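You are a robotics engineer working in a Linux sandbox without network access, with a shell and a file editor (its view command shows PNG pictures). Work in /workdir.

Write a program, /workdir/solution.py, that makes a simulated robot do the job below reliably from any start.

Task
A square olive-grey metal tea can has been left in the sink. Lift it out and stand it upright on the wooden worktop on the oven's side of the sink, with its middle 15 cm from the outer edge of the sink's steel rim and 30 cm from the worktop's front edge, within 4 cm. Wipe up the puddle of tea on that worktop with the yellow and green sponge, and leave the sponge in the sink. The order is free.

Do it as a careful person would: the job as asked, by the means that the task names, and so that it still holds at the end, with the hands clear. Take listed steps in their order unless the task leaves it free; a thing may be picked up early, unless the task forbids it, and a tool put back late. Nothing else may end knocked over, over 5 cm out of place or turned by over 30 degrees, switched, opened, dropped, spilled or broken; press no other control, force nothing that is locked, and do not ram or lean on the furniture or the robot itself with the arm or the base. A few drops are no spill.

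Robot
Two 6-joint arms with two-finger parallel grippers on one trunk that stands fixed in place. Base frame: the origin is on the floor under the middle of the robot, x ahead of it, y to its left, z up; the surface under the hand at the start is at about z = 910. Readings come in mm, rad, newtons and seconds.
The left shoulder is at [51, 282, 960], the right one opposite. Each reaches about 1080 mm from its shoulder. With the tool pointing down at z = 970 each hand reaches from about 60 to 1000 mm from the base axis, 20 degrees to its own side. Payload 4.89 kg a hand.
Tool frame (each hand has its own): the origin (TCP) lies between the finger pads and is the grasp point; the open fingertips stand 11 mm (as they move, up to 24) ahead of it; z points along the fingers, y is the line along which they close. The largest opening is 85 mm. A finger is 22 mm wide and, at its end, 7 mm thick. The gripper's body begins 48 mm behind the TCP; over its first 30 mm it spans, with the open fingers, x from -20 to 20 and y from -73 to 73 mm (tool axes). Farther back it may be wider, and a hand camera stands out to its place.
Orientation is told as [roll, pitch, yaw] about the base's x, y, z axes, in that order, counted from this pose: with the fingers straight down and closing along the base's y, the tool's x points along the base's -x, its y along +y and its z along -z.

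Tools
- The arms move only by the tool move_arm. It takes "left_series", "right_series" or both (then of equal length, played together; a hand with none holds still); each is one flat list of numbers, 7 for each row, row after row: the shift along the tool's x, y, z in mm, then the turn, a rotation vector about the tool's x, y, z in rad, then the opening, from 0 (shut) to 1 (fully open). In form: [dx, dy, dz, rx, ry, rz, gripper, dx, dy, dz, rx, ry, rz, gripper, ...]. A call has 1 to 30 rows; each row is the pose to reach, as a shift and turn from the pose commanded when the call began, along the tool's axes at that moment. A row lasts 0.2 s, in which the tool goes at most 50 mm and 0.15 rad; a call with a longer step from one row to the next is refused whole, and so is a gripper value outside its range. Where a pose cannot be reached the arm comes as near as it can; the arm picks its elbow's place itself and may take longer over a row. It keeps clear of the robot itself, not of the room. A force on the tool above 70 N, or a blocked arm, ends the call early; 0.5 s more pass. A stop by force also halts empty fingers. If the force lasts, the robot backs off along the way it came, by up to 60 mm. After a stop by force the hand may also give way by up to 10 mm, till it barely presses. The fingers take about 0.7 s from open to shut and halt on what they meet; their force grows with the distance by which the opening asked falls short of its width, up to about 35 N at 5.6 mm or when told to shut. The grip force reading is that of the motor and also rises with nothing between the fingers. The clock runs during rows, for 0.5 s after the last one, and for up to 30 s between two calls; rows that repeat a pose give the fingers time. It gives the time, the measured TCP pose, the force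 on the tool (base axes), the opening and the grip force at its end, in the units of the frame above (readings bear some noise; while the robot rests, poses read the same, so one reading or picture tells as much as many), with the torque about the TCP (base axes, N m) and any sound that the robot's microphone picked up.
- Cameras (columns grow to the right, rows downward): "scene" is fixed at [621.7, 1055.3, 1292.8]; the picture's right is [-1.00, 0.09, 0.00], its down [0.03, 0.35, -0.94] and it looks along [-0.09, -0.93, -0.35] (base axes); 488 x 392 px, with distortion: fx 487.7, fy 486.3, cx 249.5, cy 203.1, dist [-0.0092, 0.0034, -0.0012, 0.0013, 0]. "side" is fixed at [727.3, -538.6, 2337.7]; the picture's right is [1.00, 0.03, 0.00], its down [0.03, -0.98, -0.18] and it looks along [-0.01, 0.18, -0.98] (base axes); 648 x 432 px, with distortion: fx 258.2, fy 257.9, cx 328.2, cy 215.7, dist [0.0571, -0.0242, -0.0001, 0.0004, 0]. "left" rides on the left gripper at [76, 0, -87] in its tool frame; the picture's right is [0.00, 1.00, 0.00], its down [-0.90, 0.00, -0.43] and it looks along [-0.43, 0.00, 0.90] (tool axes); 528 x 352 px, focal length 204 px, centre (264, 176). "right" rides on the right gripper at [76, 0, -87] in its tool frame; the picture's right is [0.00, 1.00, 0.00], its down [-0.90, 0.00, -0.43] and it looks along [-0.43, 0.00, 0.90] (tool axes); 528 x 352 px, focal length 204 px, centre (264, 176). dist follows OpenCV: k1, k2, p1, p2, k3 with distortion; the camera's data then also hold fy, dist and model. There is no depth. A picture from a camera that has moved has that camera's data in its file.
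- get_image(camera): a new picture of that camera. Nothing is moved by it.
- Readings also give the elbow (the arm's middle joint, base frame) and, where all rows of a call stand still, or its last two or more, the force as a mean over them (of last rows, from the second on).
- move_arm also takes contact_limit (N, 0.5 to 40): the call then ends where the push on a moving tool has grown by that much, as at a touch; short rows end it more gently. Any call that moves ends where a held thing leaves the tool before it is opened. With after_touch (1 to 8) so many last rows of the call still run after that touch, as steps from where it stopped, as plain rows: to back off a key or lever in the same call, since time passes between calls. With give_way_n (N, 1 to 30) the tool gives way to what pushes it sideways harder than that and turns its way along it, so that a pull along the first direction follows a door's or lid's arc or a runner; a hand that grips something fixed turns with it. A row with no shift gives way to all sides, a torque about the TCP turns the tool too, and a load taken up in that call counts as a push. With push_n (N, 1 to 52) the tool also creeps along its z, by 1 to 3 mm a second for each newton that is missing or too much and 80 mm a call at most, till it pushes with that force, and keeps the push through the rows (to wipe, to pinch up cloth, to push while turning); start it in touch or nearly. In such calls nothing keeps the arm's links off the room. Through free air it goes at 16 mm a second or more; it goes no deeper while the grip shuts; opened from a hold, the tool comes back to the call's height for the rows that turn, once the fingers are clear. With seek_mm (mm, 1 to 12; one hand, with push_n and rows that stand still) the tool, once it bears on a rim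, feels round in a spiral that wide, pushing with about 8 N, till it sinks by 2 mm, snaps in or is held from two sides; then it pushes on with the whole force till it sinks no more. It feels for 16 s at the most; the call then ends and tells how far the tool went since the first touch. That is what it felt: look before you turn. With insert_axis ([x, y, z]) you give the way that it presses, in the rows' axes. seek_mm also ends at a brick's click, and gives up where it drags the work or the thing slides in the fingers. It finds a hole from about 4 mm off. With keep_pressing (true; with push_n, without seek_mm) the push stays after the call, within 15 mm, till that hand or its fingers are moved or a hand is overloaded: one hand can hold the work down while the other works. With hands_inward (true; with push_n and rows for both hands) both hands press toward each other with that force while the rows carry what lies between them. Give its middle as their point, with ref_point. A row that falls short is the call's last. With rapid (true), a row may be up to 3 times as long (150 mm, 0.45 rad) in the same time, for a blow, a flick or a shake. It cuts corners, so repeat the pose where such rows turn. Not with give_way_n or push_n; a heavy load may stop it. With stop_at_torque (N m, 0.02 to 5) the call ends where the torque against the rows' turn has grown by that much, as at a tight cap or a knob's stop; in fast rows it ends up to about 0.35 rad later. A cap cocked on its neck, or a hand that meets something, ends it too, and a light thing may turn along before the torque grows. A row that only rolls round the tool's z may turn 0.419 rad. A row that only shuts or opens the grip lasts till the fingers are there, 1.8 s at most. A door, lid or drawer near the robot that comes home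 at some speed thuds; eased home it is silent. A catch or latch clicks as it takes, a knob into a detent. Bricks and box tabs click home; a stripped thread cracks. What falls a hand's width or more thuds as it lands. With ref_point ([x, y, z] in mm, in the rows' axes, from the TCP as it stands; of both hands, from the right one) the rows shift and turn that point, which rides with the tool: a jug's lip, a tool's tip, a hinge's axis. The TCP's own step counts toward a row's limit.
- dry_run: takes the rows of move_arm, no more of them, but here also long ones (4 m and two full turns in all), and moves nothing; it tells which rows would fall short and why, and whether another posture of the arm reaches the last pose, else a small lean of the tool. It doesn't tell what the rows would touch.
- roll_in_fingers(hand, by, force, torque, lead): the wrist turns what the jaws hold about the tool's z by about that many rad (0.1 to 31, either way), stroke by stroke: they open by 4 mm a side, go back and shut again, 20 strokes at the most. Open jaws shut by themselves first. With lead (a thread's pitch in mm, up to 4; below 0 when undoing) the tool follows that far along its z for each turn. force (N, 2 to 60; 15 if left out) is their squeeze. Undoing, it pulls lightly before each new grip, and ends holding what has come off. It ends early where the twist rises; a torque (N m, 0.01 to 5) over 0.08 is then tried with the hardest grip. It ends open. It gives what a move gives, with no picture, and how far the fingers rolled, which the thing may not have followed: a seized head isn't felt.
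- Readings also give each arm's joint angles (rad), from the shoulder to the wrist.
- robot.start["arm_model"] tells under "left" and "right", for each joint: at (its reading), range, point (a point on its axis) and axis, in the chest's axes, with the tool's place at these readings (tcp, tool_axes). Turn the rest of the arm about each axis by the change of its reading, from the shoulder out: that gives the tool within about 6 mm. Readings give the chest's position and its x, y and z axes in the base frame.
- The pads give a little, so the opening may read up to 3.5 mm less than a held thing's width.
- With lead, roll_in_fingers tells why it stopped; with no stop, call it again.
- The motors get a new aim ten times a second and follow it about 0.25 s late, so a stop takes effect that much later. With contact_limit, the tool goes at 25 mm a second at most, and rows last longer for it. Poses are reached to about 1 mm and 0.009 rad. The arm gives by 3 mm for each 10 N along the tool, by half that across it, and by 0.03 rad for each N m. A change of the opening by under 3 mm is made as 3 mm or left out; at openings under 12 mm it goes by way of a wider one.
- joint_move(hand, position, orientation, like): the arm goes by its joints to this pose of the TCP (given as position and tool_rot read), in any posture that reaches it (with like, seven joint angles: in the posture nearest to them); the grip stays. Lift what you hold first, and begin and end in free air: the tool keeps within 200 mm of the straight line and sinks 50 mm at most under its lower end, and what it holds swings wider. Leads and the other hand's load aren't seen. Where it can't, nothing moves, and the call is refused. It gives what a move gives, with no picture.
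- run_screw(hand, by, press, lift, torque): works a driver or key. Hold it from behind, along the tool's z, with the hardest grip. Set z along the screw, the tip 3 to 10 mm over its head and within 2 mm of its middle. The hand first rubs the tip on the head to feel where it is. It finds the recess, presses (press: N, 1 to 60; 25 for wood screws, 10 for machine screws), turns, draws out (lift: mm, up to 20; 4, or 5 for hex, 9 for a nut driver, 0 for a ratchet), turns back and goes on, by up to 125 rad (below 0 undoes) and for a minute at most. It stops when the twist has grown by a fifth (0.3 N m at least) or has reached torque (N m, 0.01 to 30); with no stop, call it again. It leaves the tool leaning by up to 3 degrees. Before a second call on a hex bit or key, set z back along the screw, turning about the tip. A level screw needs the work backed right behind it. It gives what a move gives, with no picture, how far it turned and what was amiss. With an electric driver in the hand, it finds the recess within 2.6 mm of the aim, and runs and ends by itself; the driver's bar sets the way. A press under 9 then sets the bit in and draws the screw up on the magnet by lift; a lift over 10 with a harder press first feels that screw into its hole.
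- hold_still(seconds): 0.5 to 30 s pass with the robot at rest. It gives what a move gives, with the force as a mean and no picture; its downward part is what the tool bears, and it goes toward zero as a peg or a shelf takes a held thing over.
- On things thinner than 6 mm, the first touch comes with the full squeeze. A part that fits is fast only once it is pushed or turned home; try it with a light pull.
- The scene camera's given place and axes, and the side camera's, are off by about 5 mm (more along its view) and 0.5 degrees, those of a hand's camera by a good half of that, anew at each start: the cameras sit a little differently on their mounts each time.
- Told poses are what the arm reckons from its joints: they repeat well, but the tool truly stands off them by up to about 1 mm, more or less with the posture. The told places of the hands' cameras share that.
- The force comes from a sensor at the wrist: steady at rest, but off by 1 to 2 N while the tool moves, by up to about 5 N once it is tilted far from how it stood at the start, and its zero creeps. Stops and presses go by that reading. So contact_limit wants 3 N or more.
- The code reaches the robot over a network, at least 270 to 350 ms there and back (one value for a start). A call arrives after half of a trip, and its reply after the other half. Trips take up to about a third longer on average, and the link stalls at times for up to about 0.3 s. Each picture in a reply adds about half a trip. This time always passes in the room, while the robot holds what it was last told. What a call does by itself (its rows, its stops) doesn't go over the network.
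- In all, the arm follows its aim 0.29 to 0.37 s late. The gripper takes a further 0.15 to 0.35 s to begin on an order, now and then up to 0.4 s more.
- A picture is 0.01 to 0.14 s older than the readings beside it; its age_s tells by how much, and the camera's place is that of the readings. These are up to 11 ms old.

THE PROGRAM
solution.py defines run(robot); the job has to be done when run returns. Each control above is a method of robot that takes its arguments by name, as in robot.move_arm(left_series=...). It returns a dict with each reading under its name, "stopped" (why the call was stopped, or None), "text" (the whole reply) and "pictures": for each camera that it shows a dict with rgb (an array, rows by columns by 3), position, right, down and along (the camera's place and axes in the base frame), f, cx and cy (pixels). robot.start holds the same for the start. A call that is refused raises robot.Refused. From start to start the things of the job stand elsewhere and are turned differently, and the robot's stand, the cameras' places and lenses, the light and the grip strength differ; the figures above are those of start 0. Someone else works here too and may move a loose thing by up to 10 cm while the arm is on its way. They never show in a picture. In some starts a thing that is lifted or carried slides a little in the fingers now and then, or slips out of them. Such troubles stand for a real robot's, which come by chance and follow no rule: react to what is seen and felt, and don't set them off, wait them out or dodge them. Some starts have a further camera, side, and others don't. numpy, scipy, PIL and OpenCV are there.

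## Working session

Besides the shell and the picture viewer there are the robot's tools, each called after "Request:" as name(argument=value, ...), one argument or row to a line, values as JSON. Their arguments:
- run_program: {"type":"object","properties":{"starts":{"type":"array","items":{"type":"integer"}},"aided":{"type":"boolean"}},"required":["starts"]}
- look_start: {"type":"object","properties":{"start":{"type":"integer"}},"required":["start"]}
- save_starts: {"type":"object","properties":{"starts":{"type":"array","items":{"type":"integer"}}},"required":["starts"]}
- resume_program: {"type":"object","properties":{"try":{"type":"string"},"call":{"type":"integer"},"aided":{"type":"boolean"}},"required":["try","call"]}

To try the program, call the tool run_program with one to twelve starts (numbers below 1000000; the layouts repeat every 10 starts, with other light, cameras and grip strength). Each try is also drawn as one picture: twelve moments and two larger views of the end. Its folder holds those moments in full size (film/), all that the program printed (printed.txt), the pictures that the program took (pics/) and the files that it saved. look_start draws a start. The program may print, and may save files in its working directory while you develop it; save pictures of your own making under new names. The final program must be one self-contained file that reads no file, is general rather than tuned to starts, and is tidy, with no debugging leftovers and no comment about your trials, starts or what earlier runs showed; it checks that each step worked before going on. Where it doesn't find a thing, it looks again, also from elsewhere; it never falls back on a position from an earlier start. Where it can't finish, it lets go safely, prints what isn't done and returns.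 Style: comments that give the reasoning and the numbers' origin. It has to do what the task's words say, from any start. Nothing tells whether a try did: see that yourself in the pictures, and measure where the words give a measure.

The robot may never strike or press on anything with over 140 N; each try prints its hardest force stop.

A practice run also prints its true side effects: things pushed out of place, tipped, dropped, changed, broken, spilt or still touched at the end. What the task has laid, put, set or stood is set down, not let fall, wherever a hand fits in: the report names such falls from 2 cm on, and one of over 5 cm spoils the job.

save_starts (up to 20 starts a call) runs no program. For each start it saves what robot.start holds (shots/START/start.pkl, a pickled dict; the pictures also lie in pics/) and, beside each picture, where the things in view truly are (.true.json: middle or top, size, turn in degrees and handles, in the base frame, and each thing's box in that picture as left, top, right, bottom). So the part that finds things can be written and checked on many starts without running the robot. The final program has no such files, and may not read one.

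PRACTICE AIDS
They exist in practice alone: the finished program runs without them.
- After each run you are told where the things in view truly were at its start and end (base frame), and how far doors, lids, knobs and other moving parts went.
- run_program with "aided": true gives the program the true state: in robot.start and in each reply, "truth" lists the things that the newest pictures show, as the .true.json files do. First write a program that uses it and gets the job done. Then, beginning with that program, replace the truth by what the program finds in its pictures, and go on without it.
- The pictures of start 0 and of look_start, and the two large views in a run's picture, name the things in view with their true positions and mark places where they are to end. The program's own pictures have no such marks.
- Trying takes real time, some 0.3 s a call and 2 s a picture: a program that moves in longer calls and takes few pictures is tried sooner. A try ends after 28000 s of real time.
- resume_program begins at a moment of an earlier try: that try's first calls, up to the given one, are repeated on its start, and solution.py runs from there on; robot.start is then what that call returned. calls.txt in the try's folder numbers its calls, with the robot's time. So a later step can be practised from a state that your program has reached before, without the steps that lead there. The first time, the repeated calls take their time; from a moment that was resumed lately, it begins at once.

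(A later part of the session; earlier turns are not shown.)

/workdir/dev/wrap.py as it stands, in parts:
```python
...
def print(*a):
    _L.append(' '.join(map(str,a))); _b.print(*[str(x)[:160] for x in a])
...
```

```bash
cd /workdir/dev; cat p5.py; cat build.sh wrap.py sab.py
```

```text
# --------------------------------------------------------------------------------------- the job

class Handling:
    """How one of the two things is found and held."""

    def __init__(self, name, find, depth, squeeze, rolls, speed):
        self.name, self.find = name, find
        self.depth = depth          # of the TCP under its top
        self.squeeze = squeeze      # the opening asked
        self.rolls = rolls          # sideways leans of the hand that it puts up with
        self.speed = speed          # of carrying, mm/s


# The pads lie along the can's top 35 mm; an opening 10 mm under its body's width gives the full
# force. The sponge is pinched from 60 to 44 mm across its middle; the fingertips then stay 8 mm
# above its underside.
THE_CAN = Handling("can", find_can, 22.0, 62.0, (0.0,), 120.0)
THE_SPONGE = Handling("sponge", find_sponge, 3.0, 44.0, (0.0, -0.2, 0.2), 150.0)
YAWS = np.radians(np.arange(-270, 271, 15))     # of the hand, to choose from

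# Which arm takes a thing and how, whether it wipes with it or tips it up, and where it may set it down.
Plan = collections.namedtuple("Plan", "arm grasp wiping tipping spots")


class Hold:
    """How a thing sits in the hand, and so how the hand has to stand to set it down."""

    def __init__(self, kind, box, grasp, tipping=False):
        """For tipping, the leaning hand swings through a quarter turn, to lean the other way."""
        swing = -np.sign(grasp[4]) * np.pi / 2 * tipping
        self.kind, self.pitch, self.yaw = kind, grasp[4] + swing, grasp[5]
        self.resting = Box(np.zeros(3), 0, box.half, box.tilt - abs(swing))
        # Where the TCP is over the resting thing's foot, for a hand without yaw.
        self.offset = self.resting.centre + turn_y(swing) @ turn_z(-grasp[5]) @ (grasp[:3] - box.centre)
        # Its balls in tool axes. Taken with a sideways lean, it squares up between the pads.
        balls, level = box.balls(), grasp * [1, 1, 1, 0, 1, 1]
        self.load = np.c_[(balls[:, :3] - grasp[:3]) @ axes_of(level), balls[:, 3]]


class Job:
    def __init__(self, robot):
        self.robot = robot
        self.arms = {hand: Arm(robot, hand) for hand in HANDS}
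        self.active = self.hold = None                  # the arm at work and its hold on a thing
        self.kitchen = self.goal = self.tea = None
        self.seen = {THE_CAN: None, THE_SPONGE: None}   # where each was last seen or is expected
        self.sure = set()       # those that have been seen since they were last touched
        self.fallen = set()     # those that slipped: wherever they landed, they are set down anew
        self.wipes = 0

    @property
    def held(self):
        return self.hold and self.hold.kind

    # ---- looking

    def things(self, but=None):
        """Balls of the can and the sponge, unless in the hand."""
        return np.concatenate([NOTHING] + [box.balls() for kind, box in self.seen.items()
                                           if box is not None and kind not in (but, self.held)])

    def use(self, arm):
        """Make this the arm at work, with the other one out of its way."""
        if arm is not self.active:
            for other in self.arms.values():
                if other is not arm:
                    other.park(self.things())
            self.active = arm
        return arm

    def look(self, spots):
        """Views of spots, each a point in the kitchen's frame, a distance and a heading."""
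        middle = self.kitchen.to_base(np.mean([point for point, _, _ in spots], axis=0))
        for arm in sorted(self.arms.values(), key=lambda arm: np.linalg.norm((arm.shape.base - middle)[:2])):
            self.use(arm)
            views = [arm.look_at(self.kitchen.to_base(point), distance, yaw, self.things())
                     for point, distance, yaw in spots]
            if any(views):
                return [view for view in views if view]
        raise Trouble("neither hand can get a view")

    def look_into_sink(self, again=False):
        # From two sides, so that the fingers or the rim hide no corner in both views.
        return self.look([((0, 60, 790), 370, 0.8), ((0, -60, 790), 370, -0.8)] if again else
                         [((0, -100, 790), 360, 0.0), ((0, 100, 790), 360, 0.0)])

    def look_over_worktop(self, again=False):
        # Turned to the right, the camera doesn't see the window mirrored in the worktop.
        return self.look([((70, -720, WORKTOP_Z), 420, 0.0), ((-190, -580, WORKTOP_Z), 420, -0.4),
                          ((70, -430, WORKTOP_Z), 420, -1.0)] if again else
                         [((-125, -430, WORKTOP_Z), 380, 0.0), ((-80, -740, WORKTOP_Z), 400, -0.7)])

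    def sight(self, kind, views, within=np.inf):
        """Note where the views show the thing, within this distance of where it was. False if they don't."""
        spots, expected = self.kitchen.surfaces(8), self.seen[kind]
        if expected is not None:
            spots = spots[np.linalg.norm((spots - expected.centre)[:, :2], axis=1) < within]
        box = kind.find(views, self.kitchen, spots)
        if box is None:
            self.sure.discard(kind)
            return False
        if expected is not None and expected.tilt == UPSIDE_DOWN and box.tilt == UPRIGHT:
            box.tilt = UPSIDE_DOWN      # which end is up is felt, not seen
        self.seen[kind] = box
        self.sure.add(kind)
        return True

    def locate(self, kind):
        """Look for the thing where it should be, then everywhere, then everywhere from other sides."""
        if self.seen[kind] is not None:
            point = self.kitchen.to_local(self.seen[kind].centre)
            if self.sight(kind, self.look([(point, 370, 0.5), (point, 370, -0.5)]), 200):
                return
        for again in (False, True):
            if self.sight(kind, self.look_into_sink(again) + self.look_over_worktop(again)):
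                return
        raise Trouble(f"the {kind.name} is nowhere to be seen")

    def look_for_tea(self, views):
        for view, (kind, box) in itertools.product(views, self.seen.items()):
            if box is not None and kind is not self.held and not box.in_sink():
                view.hide(box.balls()[:, :3], 30)
        self.tea.update(views)

    def settle_kitchen(self, views, near=None):
        self.kitchen = find_sink(views, near)
        if self.kitchen is None:
            raise Trouble("the sink isn't to be seen")
        for arm in self.arms.values():
            arm.kitchen = self.kitchen

    def survey(self):
        """Find the sink, the worktop's edge, the two things and the tea."""
        pictures = self.robot.start["pictures"]
        if self.active is not None:     # a second attempt: from higher up and with every camera
            for arm in self.arms.values():
                arm.line(shifted(arm.pose, [0, 0, np.clip(1300 - arm.pose[2], 0, 60)]))
            pictures = {name: self.robot.get_image(camera=name)["pictures"][name] for name in pictures}
        views = [arm.view(pictures[hand]) for hand, arm in self.arms.items()]
        self.settle_kitchen(views + [View(picture) for name, picture in pictures.items() if name == "scene"])
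        # The hands' own cameras are nearer and their places better known, so they have the last word.
        sink = self.look_into_sink()
        self.settle_kitchen(views + sink, self.kitchen)
        self.sight(THE_CAN, sink)
        self.tea, top = Tea(self.kitchen), []
        for again in (False, True):
            top += self.look_over_worktop(again)
            front = find_front_edge(views + top, self.kitchen)
            self.sight(THE_SPONGE, top)
            self.look_for_tea(top)
            if front is not None and THE_SPONGE in self.sure and self.tea.wet.any():
                break
        if front is None:
            raise Trouble("the worktop's front edge isn't to be seen")
        self.goal = self.kitchen.to_base([front + GOAL_FROM_FRONT, -RIM_SIDE - GOAL_FROM_RIM, WORKTOP_Z])

    # ---- planning

    def resting_merits(self, arm, hold, points, yaws):
        """Poses in which the held thing rests on the points, and their merits.

        The merit is the room to spare, up to 30 mm, less a little for turning and for standing
        close to the other thing; -inf where it is too tight.
        """
        things = self.things(but=hold.kind)
        poses = np.c_[points + turn_z(yaws) @ hold.offset, np.tile([0, hold.pitch], (len(points), 1)), yaws]
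        room = np.minimum.reduce([arm.room(poses, things, NOTHING, low=True),
                                  arm.room(shifted(poses, [0, 0, LIFT]), things, hold.load),
                                  arm.room(backed_off(poses, HOVER), things, NOTHING)])
        if hold.resting.tilt == LYING:      # it has to be taken again, by a hand that leans over its lid
            for lean in np.radians([-30, 30]):
                leaning = np.c_[poses[:, :4], np.full(len(poses), lean), yaws]
                room = np.minimum(room, arm.room(backed_off(leaning, HOVER), things, NOTHING))
        merits = np.minimum(room, 30) - 2 * np.abs(yaws - (arm.pose[5] if hold is self.hold else hold.yaw))
        if len(things):
            merits -= 0.05 * np.maximum(200 - cdist(poses[:, :2], things[:, :2]).min(1), 0)
        return poses, np.where(room > 8, merits, -np.inf)

    def set_down_poses(self, arm, hold, spots):
        """Poses that set the held thing down on the spots, turned any way, and their merits."""
        return self.resting_merits(arm, hold, np.repeat(spots, len(YAWS), 0), np.tile(YAWS, len(spots)))

    def wiping_path(self, arm, hold):
        """The merit and the corners of the best path to and fro over the tea."""
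        turns = turn_z(YAWS)
        tea = self.tea.points() @ turns
        # The sponge goes broadside: its ends stand 35 mm beyond the tea, and each stroke begins
        # and ends with all of it past the tea.
        low, high = tea.min(1) + [10, -40, 0], tea.max(1) + [-10, 40, 0]
        corners = np.einsum("nij,cnj->cni", turns, np.where(grid((0, 1), (0, 1), (0,))[:, None], high, low))
        poses, merits = self.resting_merits(arm, hold, corners.reshape(-1, 3), np.tile(YAWS, 4))
        merits = merits.reshape(4, -1).min(0)
        best = np.argmax(merits)
        first, last = poses.reshape(2, 2, -1, 6)[:, :, best]
        # Strokes are half the sponge's length apart at most, so each spot is passed twice.
        strokes = np.linspace(first, last, int(abs(high[best, 0] - low[best, 0]) / SPONGE[0]) + 2)
        return merits[best], np.concatenate([stroke[::(-1) ** k] for k, stroke in enumerate(strokes)])

    def grasps(self, arm, kind, tipping):
        """The grasps for which the arm has room, with their merits: leaning counts against them."""
        box, things = self.seen[kind], self.things(but=kind)
        yaws = wrapped(box.yaw, box.symmetry) + np.arange(-2 * np.pi, 2.1 * np.pi, box.symmetry)
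        angles = grid(kind.rolls, np.radians(np.arange(-40, 41, 10)), yaws)
        if tipping:     # the hand leans over the end that is to come up, and ends leaning by 60 degrees at most
            lean = angles[:, 1] * np.cos(angles[:, 2] - box.yaw) if box.tilt == LYING else np.abs(angles[:, 1])
            angles = angles[lean > np.radians(25)]
        poses = np.c_[np.tile(box.grip_point(kind.depth), (len(angles), 1)), angles]
        room = np.minimum.reduce([arm.room(poses, things, NOTHING, low=kind is THE_SPONGE),
                                  arm.room(shifted(poses, [0, 0, LIFT]), things, NOTHING),
                                  arm.room(backed_off(poses, HOVER), things, NOTHING)])
        merits = (np.minimum(room, 30) - 20 * np.abs(angles[:, 1]) * (not tipping) - 60 * np.abs(angles[:, 0])
                  - 2 * np.abs(angles[:, 2] - arm.shape.heading(box.centre)))
        return poses[room > 4], merits[room > 4]

    def final_spots(self, kind):
        if kind is THE_CAN:
            return self.goal[None]
        return self.kitchen.to_base(grid(np.arange(-120, 121, 30), np.arange(-160, 161, 40), [FLOOR_Z]))

    def passing_spots(self):
        """Spots of the worktop, well within the reach of both arms, where a thing can be taken anew."""
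        spots = self.kitchen.to_base(grid(np.arange(-220, 101, 40), np.arange(-500, -339, 40), [WORKTOP_Z]))
        farthest = cdist(spots[:, :2], [arm.shape.base[:2] for arm in self.arms.values()]).max(1)
        return spots[np.argsort(farthest)[:12]]

    def plan(self, kind):
        """The way that gets the thing farthest: with its chore and to its place, else part of that."""
        box = self.seen[kind]
        wet, toppled = kind is THE_SPONGE and self.wiping_needed(), box.tilt != UPRIGHT
        ways = [(wet, toppled, self.final_spots(kind)), (wet, toppled, self.passing_spots())]
        if wet or toppled:
            ways.append((False, False, self.passing_spots()))
        for wiping, tipping, spots in ways:
            options = []
            for arm in self.arms.values():
                onward = {}
                for grasp, merit in zip(*self.grasps(arm, kind, tipping)):
                    if grasp[4] not in onward:      # with any yaw it sits much the same in the hand
                        hold = Hold(kind, box, grasp, tipping)
                        onward[grasp[4]] = (self.set_down_poses(arm, hold, spots)[1].max()
                                            + (self.wiping_path(arm, hold)[0] if wiping else 0))
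                    # Staying with the arm at work saves a change of arms.
                    options.append((merit + onward[grasp[4]] + 5 * (arm is self.active), arm, grasp))
            for merit, arm, grasp in sorted(options, key=lambda option: -option[0])[:8]:
                if merit > -np.inf and arm.route(arm.pose, backed_off(grasp, HOVER), self.things()) is not None:
                    return Plan(arm, grasp, wiping, tipping, spots)
        self.sure.discard(kind)
        raise Trouble(f"neither hand can get at the {kind.name}")

    # ---- handling

    def approach(self, kind):
        """Bring a hand over the thing and look again, until it is where it was expected. Gives the plan."""
        for _ in range(4):
            plan, expected = self.plan(kind), self.seen[kind]
            self.use(plan.arm).travel(backed_off(plan.grasp, HOVER), self.things())
            if not self.sight(kind, [plan.arm.view()], 150):
                raise Trouble(f"the {kind.name} isn't where it was")
            box = self.seen[kind]
            change = np.r_[box.grip_point(kind.depth) - plan.grasp[:3], 0, 0,
                           wrapped(box.yaw - expected.yaw, box.symmetry)]
            if pose_distance(change, 0) < 9:
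                return plan._replace(grasp=plan.grasp + change)
            print(f"The {kind.name} is {pose_distance(change, 0):.0f} mm from where it was expected.")
        raise Trouble(f"the {kind.name} seems to be elsewhere at each look")

    def pick(self, kind, plan):
        arm, box = plan.arm, self.seen[kind]
        self.sure.discard(kind)
        # The fingers pass the can by 3.5 mm on each side. If one lands on it, try just beside.
        for aside in (0, 3, -3):
            aim = shifted(plan.grasp, aside * axes_of(plan.grasp)[:, 1])
            arm.line(backed_off(aim, HOVER - 15), 60)
            if not arm.line(aim, 25, contact_limit=6):
                break
        else:
            raise Trouble(f"a finger met the {kind.name}")
        arm.grip(kind.squeeze)
        if not arm.holds():
            self.seen[kind] = None
            raise Trouble(f"the {kind.name} isn't between the fingers")
        if kind is THE_CAN and kind in self.fallen and box.tilt != LYING:
            # From above its two ends look much alike, but the lid is 77 mm wide and the body 73.
            felt = UPRIGHT if arm.reading("width") > 75.3 else UPSIDE_DOWN
            if felt != box.tilt:
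                box.tilt = felt
                raise Trouble("the can stands on its other end")
        self.hold = Hold(kind, box, plan.grasp, plan.tipping)
        arm.load = self.hold.load
        arm.line(shifted(aim, [0, 0, LIFT]), 60)

    def put(self, arm, spots):
        hold = self.hold
        poses, merits = self.set_down_poses(arm, hold, spots)
        roomy = merits > -np.inf
        if not arm.first_reached(shifted(poses[roomy], [0, 0, LIFT]), -merits[roomy], self.things(), hold.kind.speed):
            raise Trouble(f"no room to set the {hold.kind.name} down")
        arm.touch_down(arm.pose[2] - LIFT)
        if hold.resting.tilt == UPRIGHT:
            self.fallen.discard(hold.kind)
        self.release(arm)
        self.sight(hold.kind, [arm.view()], 100)

    def release(self, arm):
        """Open the hand; what it held is expected on the surface below."""
        hold, self.hold = self.hold, None
        floor = FLOOR_Z if self.kitchen.inside_bowl(self.kitchen.to_local(arm.pose[:3])) > 0 else WORKTOP_Z
        self.seen[hold.kind] = Box([*arm.pose[:2], floor], arm.pose[5], hold.resting.half, hold.resting.tilt)
        arm.let_go()

    def wiping_needed(self):
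        return self.tea.wet.any() and self.wipes < 6      # what outlasts six wipes is a stain

    def wipe(self, arm):
        """Wipe and look, until the worktop is dry."""
        for _ in range(3):
            if not self.wiping_needed():
                return
            merit, path = self.wiping_path(arm, self.hold)
            if merit == -np.inf:
                raise Trouble("the sponge doesn't reach the tea")
            arm.travel(shifted(path[0], [0, 0, LIFT]), self.things(), THE_SPONGE.speed)
            arm.touch_down(path[0, 2])
            path[:, 2] = arm.pose[2] - 2        # the sponge gives 1 mm a newton: about 5 N in all
            for corner in path:
                arm.line(corner, 70)
            arm.line(shifted(arm.pose, [0, 0, LIFT]), 80)
            self.wipes += 1
            # Past the sponge on the side away from the window, whose glare would hide the tea.
            view = arm.look_at(self.tea.points().mean(0), 250, -0.5, self.things(), across=-0.75)
            self.look_for_tea([view or arm.view()])

    def in_place(self, kind):
        if kind not in self.sure or kind in self.fallen:
            return False
        box = self.seen[kind]
        if kind is THE_SPONGE:
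            return box.in_sink()
        # Half of the task's 40 mm is left for the errors of seeing.
        return box.tilt == UPRIGHT and np.linalg.norm((box.centre - self.goal)[:2]) < 20

    def bring(self, kind):
        """Take the thing to its place, the sponge by way of the tea; from hand to hand if need be."""
        for _ in range(4):
            if kind not in self.sure:
                self.locate(kind)
            if self.in_place(kind) and not (kind is THE_SPONGE and self.wiping_needed()):
                return
            plan = self.approach(kind)
            self.pick(kind, plan)
            if plan.wiping:
                self.wipe(plan.arm)
            self.put(plan.arm, plan.spots)
        raise Trouble(f"the {kind.name} isn't in its place yet")

    def inspect(self):
        """A last look at everything, with empty hands."""
        views = self.look_into_sink()
        views += self.look_over_worktop()
        for kind in self.seen:
            if not self.sight(kind, views, 150):
                self.locate(kind)
        self.look_for_tea(views)

    # ---- keeping on

    def recover(self):
        """Leave the hand at work empty and in free air, setting down what it still holds."""
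        arm = self.active
        if self.held is not None and len(arm.load):
            self.put(arm, np.r_[self.passing_spots(), self.final_spots(THE_SPONGE)])
        elif self.held is not None:
            self.fallen.add(self.held)
            self.release(arm)
        elif arm is not None and self.kitchen is not None:
            arm.let_go()

    def insist(self, step, *arguments):
        """Do a step, and after trouble again, five times at the most."""
        troubled = False
        for _ in range(5):
            try:
                if troubled or self.held is not None:
                    self.recover()
                return step(*arguments)
            except (Trouble, self.robot.Refused) as trouble:
                print(f"Trouble: {trouble}")
                troubled = True

    def withdraw(self):
        if self.active is not None and self.kitchen is not None:
            self.active.park(self.things())

    def undone(self):
        if self.goal is None:
            return ["anything, since the sink and the worktop weren't found"]
        return [text for text, done in (
            ("wiping up the tea", self.tea.reach is not None and not self.tea.wet.any()),
            ("leaving the sponge in the sink", self.in_place(THE_SPONGE)),
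            ("standing the can in its place", self.in_place(THE_CAN))) if not done]

    def work(self):
        self.insist(self.survey)
        for _ in range(3):
            if self.goal is None or not self.undone():
                break
            self.insist(self.bring, THE_SPONGE)
            self.insist(self.bring, THE_CAN)
            self.insist(self.inspect)
        self.insist(self.withdraw)
        print("Not done: " + "; ".join(self.undone()) + "." if self.undone() else "The job is done.")


def run(robot):
    Job(robot).work()
#!/bin/sh
cd /workdir/dev; cat $(ls p[0-9].py) > sol.py
if [ "$1" = dev ]; then cat sol.py wrap.py > ../solution.py; elif [ "$1" = final ]; then grep -v '#DEV' sol.py > ../solution.py; fi


# ---- development wrapper (logging only)
import pickle as _pk, time as _time, traceback as _tb, builtins as _b
_LOG=[]; _T={}; _L=[]
def print(*a):
    _L.append(' '.join(map(str,a))); _b.print(*[str(x)[:160] for x in a])
class _Spy:
    def __init__(s,r):
        s.r=r; s.start=r.start; s.Refused=r.Refused; s.note(r.start); s.n=0; s.t=0
    def note(s,rep):
        for t in rep.get('truth',[]): _T[t['name']]=t
    def __getattr__(s,name):
        f=getattr(s.r,name)
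        def call(**kw):
            rep=f(**kw); s.note(rep); s.n+=1
            if name in('move_arm','hold_still'):
                h=s.h='left' if 'left_series' in kw else 'right' if 'right_series' in kw else s.h
                s.t=rep['clock']
                _L.append(f"  #{s.n} t{rep['clock']} {h} {len(kw.get(h+'_series',[]))//7}r {rep[h+'_position']} {rep[h+'_tool_rot']} F {rep[h+'_ft_force']} w {rep[h+'_width']} {rep[h+'_grasp_force']} {(rep['stopped'] or '')[:110]} {[l for l in rep['text'].splitlines() if 'sound' in l or 'heard' in l or 'leant' in l] or ''}")
                for l in rep['text'].splitlines():
                    if 'leant' in l: _b.print('!!',s.n,l)
            else: _L.append(f"  #{s.n} {name} {kw}")
            return rep
        return call
_view=Arm.view
def _v(self,picture=None):
    picture=picture or self.robot.get_image(camera=self.hand)["pictures"][self.hand]
    _LOG.append(dict(n=self.robot.n,pic=picture,hand=self.hand,told=self.told.copy(),width=self.reading('width'),mount=self.mount,load=self.load,truth=dict(_T),kitchen=None if self.kitchen is None else (*self.kitchen.origin[:2],self.kitchen.yaw)))
    return _view(self,picture)
Arm.view=_v
_sight=Job.sight
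def _s(self,kind,views,*a):
    best_box.q=0; r=_sight(self,kind,views,*a); b=self.seen[kind]
    _L.append(f"SIGHT {kind.name} q{best_box.q:.2f} {(b.centre.round(1).tolist(),round(float(np.degrees(b.yaw))),round(float(np.degrees(b.tilt)))) if r else None} view {len(_LOG)-1}"); return r
Job.sight=_s
_upd=Tea.update
def _u(self,views):
    _upd(self,views); _L.append(f"TEA {self.wet.sum()} {self.points().mean(0).round() if self.wet.any() else ''} view {len(_LOG)-1}")
Tea.update=_u
def run(robot):
    spy=_Spy(robot); job=Job(spy)
    try: job.work()
    except Exception: _b.print(_tb.format_exc())
    finally:
        _b.print('calls',spy.n,'t',spy.t,'cpu',round(_time.process_time()),'wipes',job.wipes,'goal',None if job.goal is None else job.goal.round(),'sinkq',round(find_sink.q,2))
        _pk.dump(_LOG,open('views.pkl','wb')); open('log.txt','w').write('\n'.join(_L))

# ---- practice only: lets the load go at a random point of a carry, to exercise the recovery
import os as _os
_play=Arm.play; _S=dict(left=DROPS,d=None,rng=None)
def _p(self,rows,aim,**o):
    rows=np.array(rows,float)
    if _S['rng'] is None: _S['rng']=np.random.default_rng(int(abs(self.robot.start['left_position'][0]*10)))
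    is_can=len(self.load)>30
    if len(self.load) and is_can==(WHAT=='can') and _S['left'] and rows.ndim==2 and not o:
        if _S['d'] is None: _S['d']=_S['rng'].uniform(*SPAN)
        run=np.cumsum(np.linalg.norm(np.diff(np.r_[np.zeros((1,3)),rows[:,:3]],axis=0),axis=1))
        if run[-1]>_S['d']:
            k=max(int(np.argmax(run>_S['d']))-1,0); n=len(rows); rows[k:,6]=1; rows=rows[:k+4]
            aim=self.pose+(aim-self.pose)*len(rows)/n; _S['left']-=1; _S['d']=None
            try: return _play(self,rows,aim,**o)
            finally:
                self.robot.get_image(camera=self.hand)
                t=_T['olive tea tin' if is_can else 'sponge']
                _b.print('DROP at',self.kitchen.to_local(self.told[:3]).round(),'->',self.kitchen.to_local(t['centre']).round(),{k:v for k,v in t.items() if k in('tilt','tilted','up','upright')})
        else: _S['d']-=run[-1]
    return _play(self,rows,aim,**o)
Arm.play=_p
```

```bash
cd /workdir/dev; cat fake.py; cat t_ly2.py t_fp.py data.py t_ba.py; ls /workdir /workdir/runs 2>/dev/null | head -50
```

```text
"""A kinematic stand-in for the robot, to try the logic and planning offline."""
from util import *
import sol,time,sys,copy,io,contextlib
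from sol import *
class Refused(Exception): pass
def foot(b): return b.centre-[0,0,b.height/2]
def from_rot(c,M,half,floor):
    up=M[2,2]
    if abs(up)>.7: return Box([c[0],c[1],floor],np.arctan2(M[1,1],M[0,1])-np.pi/2,half,UPRIGHT if up>0 else UPSIDE_DOWN)
    return Box([c[0],c[1],floor],np.arctan2(M[1,2],M[0,2]),half,LYING)
class Fake:
    Refused=Refused
    def __init__(s,start,K,can,sponge,rng,move=False,slip=0,topple=0):
        s.start=start; s.K=K; s.box={'can':can,'sponge':sponge}; s.rng=rng; s.move=move; s.slip=slip; s.topple=topple
        s.pose={h:np.r_[start[h+'_position'],start[h+'_tool_rot']] for h in HANDS}; s.w={h:85.3 for h in HANDS}
        s.held=None; s.t=0; s.n=0; s.worst=99; s.wiped=False; s.log=[]
    def reply(s,stopped=None):
        r={'stopped':stopped}
        for h in HANDS:
            r[h+'_position']=s.pose[h][:3].copy(); r[h+'_tool_rot']=s.pose[h][3:].copy(); r[h+'_width']=s.w[h]
            r[h+'_grasp_force']=7 if s.held and s.held[0]==h else 1
        return r
    def hold_still(s,seconds): return s.reply()
    def floor(s,p): return 740 if s.K.inside_bowl(s.K.to_local(p))>0 else 910
    def scatter(s,tilt,near,lo,hi):
        for _ in range(1000):
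            a=s.rng.uniform(0,7); c=near+s.rng.uniform(lo,hi)*np.array([np.cos(a),np.sin(a),0]); b=Box([c[0],c[1],740],s.rng.uniform(0,7),CAN,tilt)
            if fits(s.K,b) and cdist(b.balls()[:,:2],s.box['sponge'].balls()[:,:2]).min()>30: return b
    def move_arm(s,contact_limit=None,**kw):
        (k,rows),=kw.items(); h=k.split('_')[0]; rows=np.reshape(rows,(-1,7)); s.n+=1; s.t+=0.2*len(rows)+1
        st=np.diff(np.r_[np.zeros((1,6)),rows[:,:6]],axis=0)
        assert len(rows)<=30 and np.linalg.norm(st[:,:3],axis=1).max()<=50 and np.linalg.norm(st[:,3:],axis=1).max()<=.15
        p0=s.pose[h].copy(); A=axes_of(p0)
        for r in rows:
            R=A@Rotation.from_rotvec(r[3:6]).as_matrix()
            p=s.pose[h]=np.r_[p0[:3]+A@r[:3],Rotation.from_matrix(R@TOOL_DOWN).as_euler('xyz')]
            _,cc,rr=ArmShape(s.start,h).solve(p[None],axes_of(p[None])); s.worst=min(s.worst,(s.K.distance(cc)-rr).min())
            if s.move and not s.held and np.linalg.norm(p[:3]-s.box['can'].centre)<150:
                s.move=False; s.box['can']=s.scatter(UPRIGHT,s.box['can'].centre,50,100)
            if s.held and s.held[0]==h:
                _,n,off,Rb=s.held; b=s.box[n]; c=p[:3]+R@off; M=R@Rb
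                s.low=low=c[2]-np.abs(M[2])@b.half-s.floor(c); s.box[n]=from_rot(c,M,b.half,s.floor(c))
                if n=='sponge' and low<1 and np.linalg.norm(s.K.to_local(c)[:2]-s.teaxy)<70: s.wiped=True
                if contact_limit and low<=0: return s.reply('as much as was asked')
                if s.topple and n=='can' and low>110:
                    s.topple-=1; b=s.box[n]=s.scatter(LYING if s.rng.random()<.8 else UPSIDE_DOWN,c,0,130); s.held=None; s.w[h]=62
                    s.log.append(f'fell{np.degrees(b.tilt):.0f}@{s.K.to_local(b.centre)[:2].round()}{np.degrees(b.yaw):.0f}'); return s.reply('left the tool')
                if s.slip and low>20 and s.rng.random()<.02 and abs(s.K.inside_bowl(s.K.to_local(c)))>70:
                    s.slip-=1; s.held=None; s.w[h]=62 if n=='can' else 44; return s.reply('left the tool')
        w=rows[-1,6]*85
        if w>80:
            s.w[h]=85.3
            if s.held and s.held[0]==h: assert s.low<5,'dropped'; s.held=None
        elif not s.held and s.w[h]>80:
            s.w[h]=w
            for n,b in s.box.items():
                if np.linalg.norm(b.centre-p[:3])<38:
                    s.held=(h,n,R.T@(b.centre-p[:3]),axes_of(p*[1,1,1,0,1,1]).T@turn_z(b.yaw)@turn_y(b.tilt)); s.low=0
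                    s.w[h]=45 if n=='sponge' else 72.5 if b.tilt==UPSIDE_DOWN else 77.6; s.log.append(f'{n}:{h[0]}{np.degrees(p[4]):.0f}')
        return s.reply()
def fits(K,b,gap=3):
    hx=47.5 if b.tilt==LYING else 39
    l=K.to_local(grid((-hx,hx),(-39,39),[0])@turn_z(b.yaw).T+foot(b))
    return (np.abs(l[:,:2])<BOTTOM-gap).all()
def play(start,K,can,sponge,seed,teaxy=(-170,-590),**kw):
    F=Fake(start,K,can,sponge,np.random.default_rng(seed),**kw); F.teaxy=np.array(teaxy)
    sol.mount_error=lambda *a:np.zeros(3)
    sol.Arm.view=lambda self,p=None:'v'
    sol.View=lambda *a:'v'
    sol.find_sink=lambda *a:K
    sol.find_front_edge=lambda *a:-313
    def finder(n):
        def f(v,k,spots):
            b=F.box[n]
            if np.linalg.norm((spots-b.centre)[:,:2],axis=1).min()<20: return Box(foot(b)+np.r_[F.rng.normal(0,1.5,2),0],b.yaw,b.half,b.tilt%np.pi)
        return f
    THE_CAN.find=finder('can'); THE_SPONGE.find=finder('sponge')
    def tea(self,views):
        l=K.to_local(self.tea.grid); self.tea.wet=(np.abs(l[...,:2]-teaxy)<[35,45]).all(-1)&(not F.wiped); self.tea.reach=1
    sol.Job.look_for_tea=tea
    out=io.StringIO(); t=time.time()
    with contextlib.redirect_stdout(out): sol.run(F)
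    b=F.box['can']; ok=b.tilt==UPRIGHT and np.linalg.norm(K.to_local(b.centre)[:2]-[-13,-420])<20 and F.box['sponge'].in_sink() and F.wiped
    lines=list(dict.fromkeys(l.replace('Trouble: ','') for l in out.getvalue().splitlines() if 'lost what' not in l))
    return f'{"ok" if ok else "FAIL"} {F.t:.0f}s cpu {time.time()-t:.0f} {" ".join(F.log[:9])} links {F.worst:.0f} '+' | '.join(lines)
def layout(i):
    s,T=load(i); K=Kitchen(*T['sink bowl inside']['top'][:2],0)
    t=T['olive tea tin']; can=Box([*t['centre'][:2],740],np.radians(t['yaw']),CAN)
    t=T['sponge']; C=np.array(t['corners']); e=max([C[1]-C[0],C[2]-C[1]],key=lambda v:np.hypot(*v[:2]))
    return s,K,can,Box([*t['centre'][:2],910],np.arctan2(e[1],e[0]),SPONGE)
if __name__=='__main__':
    a,b=int(sys.argv[2]),int(sys.argv[3])
    for i in range(a,b):
        s,K,can,sp=layout(i%10)
        if sys.argv[1]=='plain': print(i,play(s,K,can,sp,i),flush=True)
        if sys.argv[1]=='trouble': print(i,play(s,K,can,sp,i,move=True,slip=2),flush=True)
        if sys.argv[1]=='topple': print(i,play(s,K,can,sp,i,topple=1),flush=True)
        if sys.argv[1]=='random':
            rng=np.random.default_rng(i); K=Kitchen(rng.uniform(630,750),rng.choice([-300,250,300,350,400,450]),0)
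            while True:
                can=Box(K.to_base([rng.uniform(-130,130),rng.uniform(-175,175),740]),rng.uniform(0,7),CAN)
                if fits(K,can): break
            while True:
                p=K.to_base([rng.uniform(-250,130),rng.uniform(-860,-340),910])
                if np.hypot(p[0]-51,p[1]+282)<1020: break
            print(i,K.origin[:2].round(),K.to_local(can.centre)[:2].round(),round(np.degrees(can.yaw)%90),K.to_local(p)[:2].round(),play(s,K,can,Box(p,rng.uniform(0,7),SPONGE),i)[:330],flush=True)
from data import *
import sys,time,json
if len(sys.argv)>3: sol.W.update(json.loads(sys.argv[3]))
R=runs(sys.argv[1]); tiles=[]
for name,L in R.items():
    K=kit(L); S=K.surfaces(8)
    if sys.argv[2]=='lying':
        k0=[k for k,e in enumerate(L) if e['truth']['olive tea tin']['tilt']>80]
        if not k0: continue
        k=k0[0]; sets=[[k,k+1],[k+2],[k+3,k+4],[k+5]]
    else:
        sets=[[2,3],[9]]
    for ks in sets:
        t=L[ks[-1]]['truth']['olive tea tin']; c=np.array(t['centre']); t0=time.time()
        b=find_can([mkview(L[k]) for k in ks],K,S[np.linalg.norm((S-c)[:,:2],axis=1)<110],True)
        print(name[4:],ks,t['tilt'],t['yaw'],' | '.join(f"{q:.2f} {np.linalg.norm((b.centre-c)[:2]):.0f} {np.degrees(b.yaw):.0f}" if b else '-' for b,q in best_box.fits),f'{time.time()-t0:.0f}s',flush=True)
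from data import *
import sys
R=runs('0[01][07]_start[67]?')
for name,L in R.items():
    K=kit(L); V=[mkview(e) for e in L]
    out=[]
    for vs in ([V[4],V[5]],[V[5]],[V[0]],[V[2],V[3],V[4],V[5]]):
        S=K.surfaces(8); S=S[S[:,2]>900]
        b=find_can(vs,K,S); out.append((round(float(best_box.q),2),None if b is None else K.to_local(b.centre)[:2].round().tolist()))
    print(name,out,flush=True)
import pickle,glob,numpy as np,re,importlib,os
os.system('/workdir/dev/build.sh')
import sol
from sol import *
def runs(pat='006*'):
    out={}
    for d in sorted(glob.glob('/workdir/runs/'+pat)):
        if os.path.exists(d+'/views.pkl'): out[os.path.basename(d)]=pickle.load(open(d+'/views.pkl','rb'))
    return out
def mkview(e):
    v=View(e['pic'],e['told'],e['width'],e['mount'])
    v.hide(e['load'][:, :3] @ axes_of(e['told']).T + e["told"][:3], 35)
    return v
def kit(L): return Kitchen(*L[-1]['kitchen'])
def sponge_truth(t):
    C=np.array(t['corners']); e=max([C[1]-C[0],C[2]-C[1]],key=lambda v:np.hypot(*v[:2]))
    return Box(t['centre'],np.arctan2(e[1],e[0]),SPONGE)
def can_truth(t): return Box(t['centre'],np.radians(t['yaw']),CAN)
from data import *
import sys
R=runs(sys.argv[1]); tiles=[]
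for name,L in R.items():
    K=kit(L)
    for k in (4,-2):
        e=L[k]; v=mkview(e)
        xs=np.arange(-300,-40,1.4); ys=np.arange(-715,-455,1.4)
        P=K.to_base(grid(xs,ys,[910])).reshape(len(xs),-1,3); px=v.pixels(P)
        im=v.read(v.rgb,px); free=v.read(v.free,px)>.99
        im=(im*150/np.median(im[...,1][free])*[1,1,1]).clip(0,255).astype(np.uint8) if False else im.astype(np.uint8)
        im[~free]//=3
        im=np.ascontiguousarray(im); cv2.putText(im,f'{name[9:]}:{"before" if k>0 else "after"}',(2,12),0,.45,(255,255,0),1)
        tiles.append(im)
cols=10
while len(tiles)%cols: tiles.append(0*tiles[0])
cv2.imwrite('c.png',np.vstack([np.hstack(tiles[k:k+cols]) for k in range(0,len(tiles),cols)])[...,::-1])
/workdir:
dev
pics
runs
shots
solution.py
start0

/workdir/runs:
002_start8
003_start0
006_start1
006_start10
006_start11
006_start16
006_start19
006_start2
006_start4
006_start5
006_start6
006_start7
006_start8
006_start9
007_start60
007_start61
007_start62
007_start63
007_start64
007_start65
007_start66
007_start67
007_start68
007_start69
008_start65
009_start65
010_start70
010_start71
010_start72
010_start73
010_start74
010_start75
010_start76
010_start77
010_start78
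010_start79
011_start0
011_start1
011_start2
011_start4
011_start6
```

```bash
cd /workdir/runs; ls | tail -25; ls 013_start83 013_start83/film | head -40; tail -32 013_start83/log.txt | cut -c1-220
```

```text
010_start79
011_start0
011_start1
011_start2
011_start4
011_start6
011_start8
012_start0
012_start1
012_start2
012_start4
012_start6
012_start8
013_start80
013_start81
013_start82
013_start83
013_start84
013_start85
013_start86
013_start87
013_start88
013_start89
013_start90
013_start91
013_start83:
calls.txt
film
film.png
log.txt
pics
printed.txt
solution.py
views.pkl

013_start83/film:
00_0s.png
01_12s.png
02_30s.png
03_51s.png
04_65s.png
05_77s.png
06_97s.png
07_112s.png
08_126s.png
09_152s.png
10_176s.png
11_188s.png
  #48 t132.1 left 10r [620.5, 368.2, 874.8] [-0.004, -0.347, -1.1] F [0.5, -0.1, 1.2] w 85.2 0.2  
  #49 t133.6 left 3r [620.6, 307.9, 874.0] [-0.004, -0.345, -1.098] F [-0.1, 0.0, 1.1] w 85.2 0.1  
  #50 get_image {'camera': 'left'}
SIGHT can q0.52 ([631.0, 284.1, 787.5], 26, 0) view 11
  #51 t136.5 left 3r [623.9, 299.3, 860.2] [0.002, -0.353, -1.115] F [0.2, -0.1, 1.4] w 85.2 0.0  
  #52 t139.9 left 12r [631.9, 284.2, 813.7] [0.002, -0.353, -1.115] F [0.1, 0.1, 1.7] w 85.2 0.0  
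  #53 t141.7 left 1r [632.0, 284.3, 813.2] [0.003, -0.353, -1.115] F [1.0, 0.2, 3.1] w 77.5 43.5  
  #54 t143.7 left 5r [631.0, 284.0, 853.0] [-0.005, -0.347, -1.113] F [-0.1, -0.3, -0.6] w 77.5 43.9  
  #55 t146.5 left 8r [654.6, 297.7, 997.8] [-0.002, -0.348, -1.079] F [0.1, -0.1, -0.2] w 78.0 44.0  
  #56 t149.1 left 8r [654.4, 156.6, 1058.1] [-0.002, -0.348, -1.079] F [0.3, 0.0, -0.1] w 78.0 43.7  
  #57 t151.5 left 7r [677.8, 30.4, 1023.3] [-0.002, -0.352, -1.05] F [-0.1, 0.1, 0.1] w 78.0 43.9  
  #58 t153.3 left 15r [678.1, 30.7, 1017.3] [-0.002, -0.352, -1.05] F [0.2, -0.2, 2.2] w 78.0 43.7 stopped in row 4 (left hand): the force on the tool changed by as much as was asked; the commanded pose now li 
  #59 t154.7 left 13r [678.1, 30.6, 1017.3] [-0.002, -0.351, -1.05] F [0.0, -0.5, 3.0] w 78.0 43.3 stopped in row 3 (left hand): the force on the tool changed by as much as was asked; the commanded pose now li 
  #60 t156.3 left 1r [678.0, 30.7, 1017.3] [-0.002, -0.351, -1.05] F [-0.1, -0.3, 2.0] w 85.2 0.0  
  #61 t158.6 left 6r [666.9, 49.7, 1078.5] [-0.002, -0.352, -1.05] F [-0.2, -0.4, 1.2] w 85.2 0.0  
  #62 get_image {'camera': 'left'}
SIGHT can q0.52 ([674.9, 32.8, 957.5], 30, 0) view 12
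  #63 t163.3 left 11r [646.3, 350.7, 1044.0] [0.002, -0.002, 0.001] F [0.1, -0.1, 0.4] w 85.2 0.1  
  #64 get_image {'camera': 'left'}
  #65 t165.8 left 4r [620.1, 450.7, 1044.1] [0.002, -0.002, 0.001] F [0.1, -0.3, 0.5] w 85.2 0.0  
  #66 t167.7 left 4r [646.1, 551.0, 1043.4] [0.002, -0.002, 0.001] F [0.1, -0.4, 0.1] w 85.2 0.1  
  #67 get_image {'camera': 'left'}
  #68 t171.6 left 12r [300.3, 479.0, 1200.9] [0.002, -0.003, 0.001] F [0.3, -0.2, 0.2] w 85.2 0.0  
  #69 t176.1 right 17r [513.8, 20.1, 1183.6] [0.001, -0.003, -0.003] F [-1.0, -0.5, -0.2] w 85.2 0.1  
  #70 get_image {'camera': 'right'}
  #71 t179.6 right 9r [565.8, -251.7, 1201.2] [0.005, 0.002, -0.703] F [-0.3, -0.2, -0.3] w 85.2 0.1  
  #72 get_image {'camera': 'right'}
SIGHT can q0.62 ([675.2, 35.9, 957.5], 29, 0) view 16
SIGHT sponge q0.75 ([633.0, 532.1, 756.0], 166, 0) view 16
TEA 0  view 16
  #73 t188.0 right 11r [299.0, -480.1, 1199.0] [0.002, -0.002, -0.004] F [-0.5, -0.6, -0.9] w 85.2 0.1  
The job is done.
```

```bash
cd /workdir/runs/013_start83; python -c "
import cv2,numpy as np
a=[cv2.imread('film/'+n) for n in ('09_152s.png',)]
print(a[0].shape)
cv2.imwrite('/workdir/dev/c.png',a[0])
"; ls pics | tail -12; cd ../013_start81; tail -24 log.txt | head -12 | cut -c1-200
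```

```text
(400, 640, 3)
068_left.json
068_left.png
082_left.json
082_left.png
085_left.json
085_left.png
088_left.json
088_left.png
092_right.json
092_right.png
094_right.json
094_right.png
  #43 t104.2 left 5r [633.7, 399.0, 853.4] [0.002, 0.0, 0.358] F [0.2, -0.8, -2.0] w 77.5 20.1  
  #44 t108.4 left 16r [655.5, 105.3, 1059.0] [-0.002, 0.0, 0.265] F [0.2, 0.3, -2.2] w 78.1 20.1  
  #45 t111.0 left 9r [678.7, -69.6, 1024.3] [-0.002, -0.002, 0.265] F [0.2, 0.2, -1.6] w 78.1 20.0  
  #46 t113.6 left 15r [678.7, -69.2, 1002.7] [-0.002, -0.002, 0.265] F [0.0, -0.3, 0.2] w 78.1 20.2 stopped in row 9 (left hand): the force on the tool changed by as much as was asked; the commanded p
  #47 t115.0 left 9r [678.6, -69.2, 1002.7] [0.0, -0.002, 0.265] F [0.2, -0.5, 0.4] w 78.1 19.3 stopped in row 3 (left hand): the force on the tool changed by as much as was asked; the commanded pose 
  #48 t116.4 left 1r [678.6, -69.2, 1002.7] [0.0, -0.002, 0.265] F [-0.1, -0.1, -0.1] w 85.2 0.0  
  #49 t118.5 left 6r [678.6, -69.2, 1068.1] [-0.002, -0.002, 0.265] F [-0.3, -0.3, -0.8] w 85.2 0.1  
  #50 get_image {'camera': 'left'}
SIGHT can q0.49 ([678.5, -68.9, 957.5], 14, 0) view 10
  #51 t122.4 left 10r [642.9, 250.5, 1042.2] [-0.005, 0.003, 0.003] F [-0.2, -0.5, -0.3] w 85.2 0.0  
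  #52 get_image {'camera': 'left'}
  #53 t124.8 left 4r [617.5, 349.9, 1041.5] [-0.005, -0.002, -0.003] F [0.0, -0.1, -0.7] w 85.2 0.0  
```

View /workdir/dev/c.png

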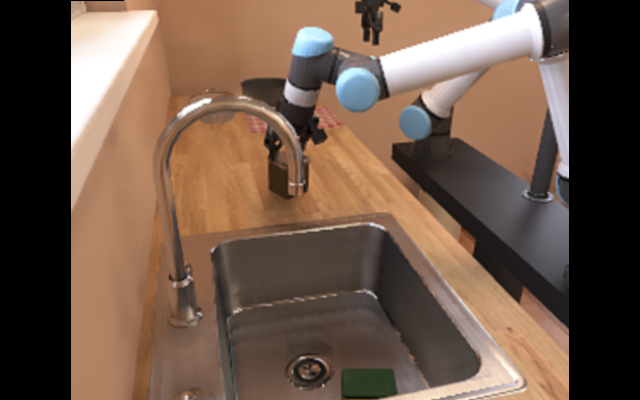

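```bash
cd /workdir/runs; python -c "
import cv2,numpy as np
a=cv2.imread('013_start83/film/09_152s.png')[90:220,230:350]
cv2.imwrite('/workdir/dev/c.png',cv2.resize(a,None,fx=5,fy=5,interpolation=cv2.INTER_CUBIC))
"; for d in 007* 010* 013*; do echo -n "$d: "; grep -E "w 7[0-9]\.[0-9] " $d/log.txt | awk '{for(i=1;i<=NF;i++) if($i=="w") printf "%s%s ", $(i+1), ($0~/as much/ ? "@" $7 : "")}'; echo; done
```

```text
007_start60: 78.0 78.0 78.0 78.0 78.0@984.3] 
007_start61: 78.0 78.0 77.7 77.7 77.7 77.7 77.7 77.7@983.2] 
007_start62: 78.5 77.5 77.5 77.5 77.5 77.5@983.6] 
007_start63: 77.6 77.6 77.6 77.6 77.6 77.6@984.1] 
007_start64: 78.8 78.8 78.8 78.8 78.8 78.4@983.3] 
007_start65: 77.4 77.4 77.4 77.4 77.4 77.4@983.4] 
007_start66: 77.6 77.6 77.6 77.6 77.6 77.6@984.0] 
007_start67: 77.5 77.5 77.5 77.5 77.5 77.5@983.6] 
007_start68: 77.6 77.6 77.6 77.6 77.6 77.6@985.2] 
007_start69: 77.9 77.5 77.5 77.5 77.5 77.5@984.8] 
010_start70: 77.7 77.7 77.7 77.7 77.7@983.1] 
010_start71: 77.5 77.5 77.5 77.5 77.5@984.2] 
010_start72: 78.1 78.1 78.1 78.1 78.1@983.3] 
010_start73: 77.5 77.5 77.5 77.5 77.5 77.5@983.3] 
010_start74: 78.0 78.0 78.0 77.5 77.5 77.5@987.6] 
010_start75: 78.1 78.1 78.1 77.4 77.4 77.4@986.1] 
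010_start76: 78.0 77.5 77.5 77.5 77.5 77.5 77.5@984.7] 
010_start77: 77.6 77.6 77.6 77.6 77.6 77.6@983.3] 
010_start78: 77.5 77.5 77.5 77.5 77.5 77.5@983.8] 
010_start79: 77.7 77.7 77.7 77.7 77.7 77.7@985.0] 
013_start80: 78.1 78.1 78.1 78.1 78.1@983.4] 
013_start81: 77.5 77.5 78.1 78.1 78.1@1002.7] 78.1@1002.7] 
013_start82: 78.1 78.1 78.1 78.1 78.1@984.0] 
013_start83: 77.5 77.5 78.0 78.0 78.0 78.0@1017.3] 78.0@1017.3] 
013_start84: 77.6 77.6 77.6 77.6 77.6 77.6@983.4] 
013_start85: 77.6 77.6 77.6 77.6 77.6 77.6@983.3] 
013_start86: 78.0 78.0 78.0 78.0 77.5 77.5@988.2] 
013_start87: 77.9 77.9 77.9 77.5 77.5 77.5@986.2] 
013_start88: 77.7 77.7 77.7 77.7 77.7 77.7@983.0] 
013_start89: 78.0 78.0 77.5 77.5 77.5 77.5@984.9] 
013_start90: 77.5 77.5 77.5 77.5 77.5 77.5 77.5@983.5] 
013_start91: 77.5 77.5 77.5 77.5 77.5@983.6] 
```

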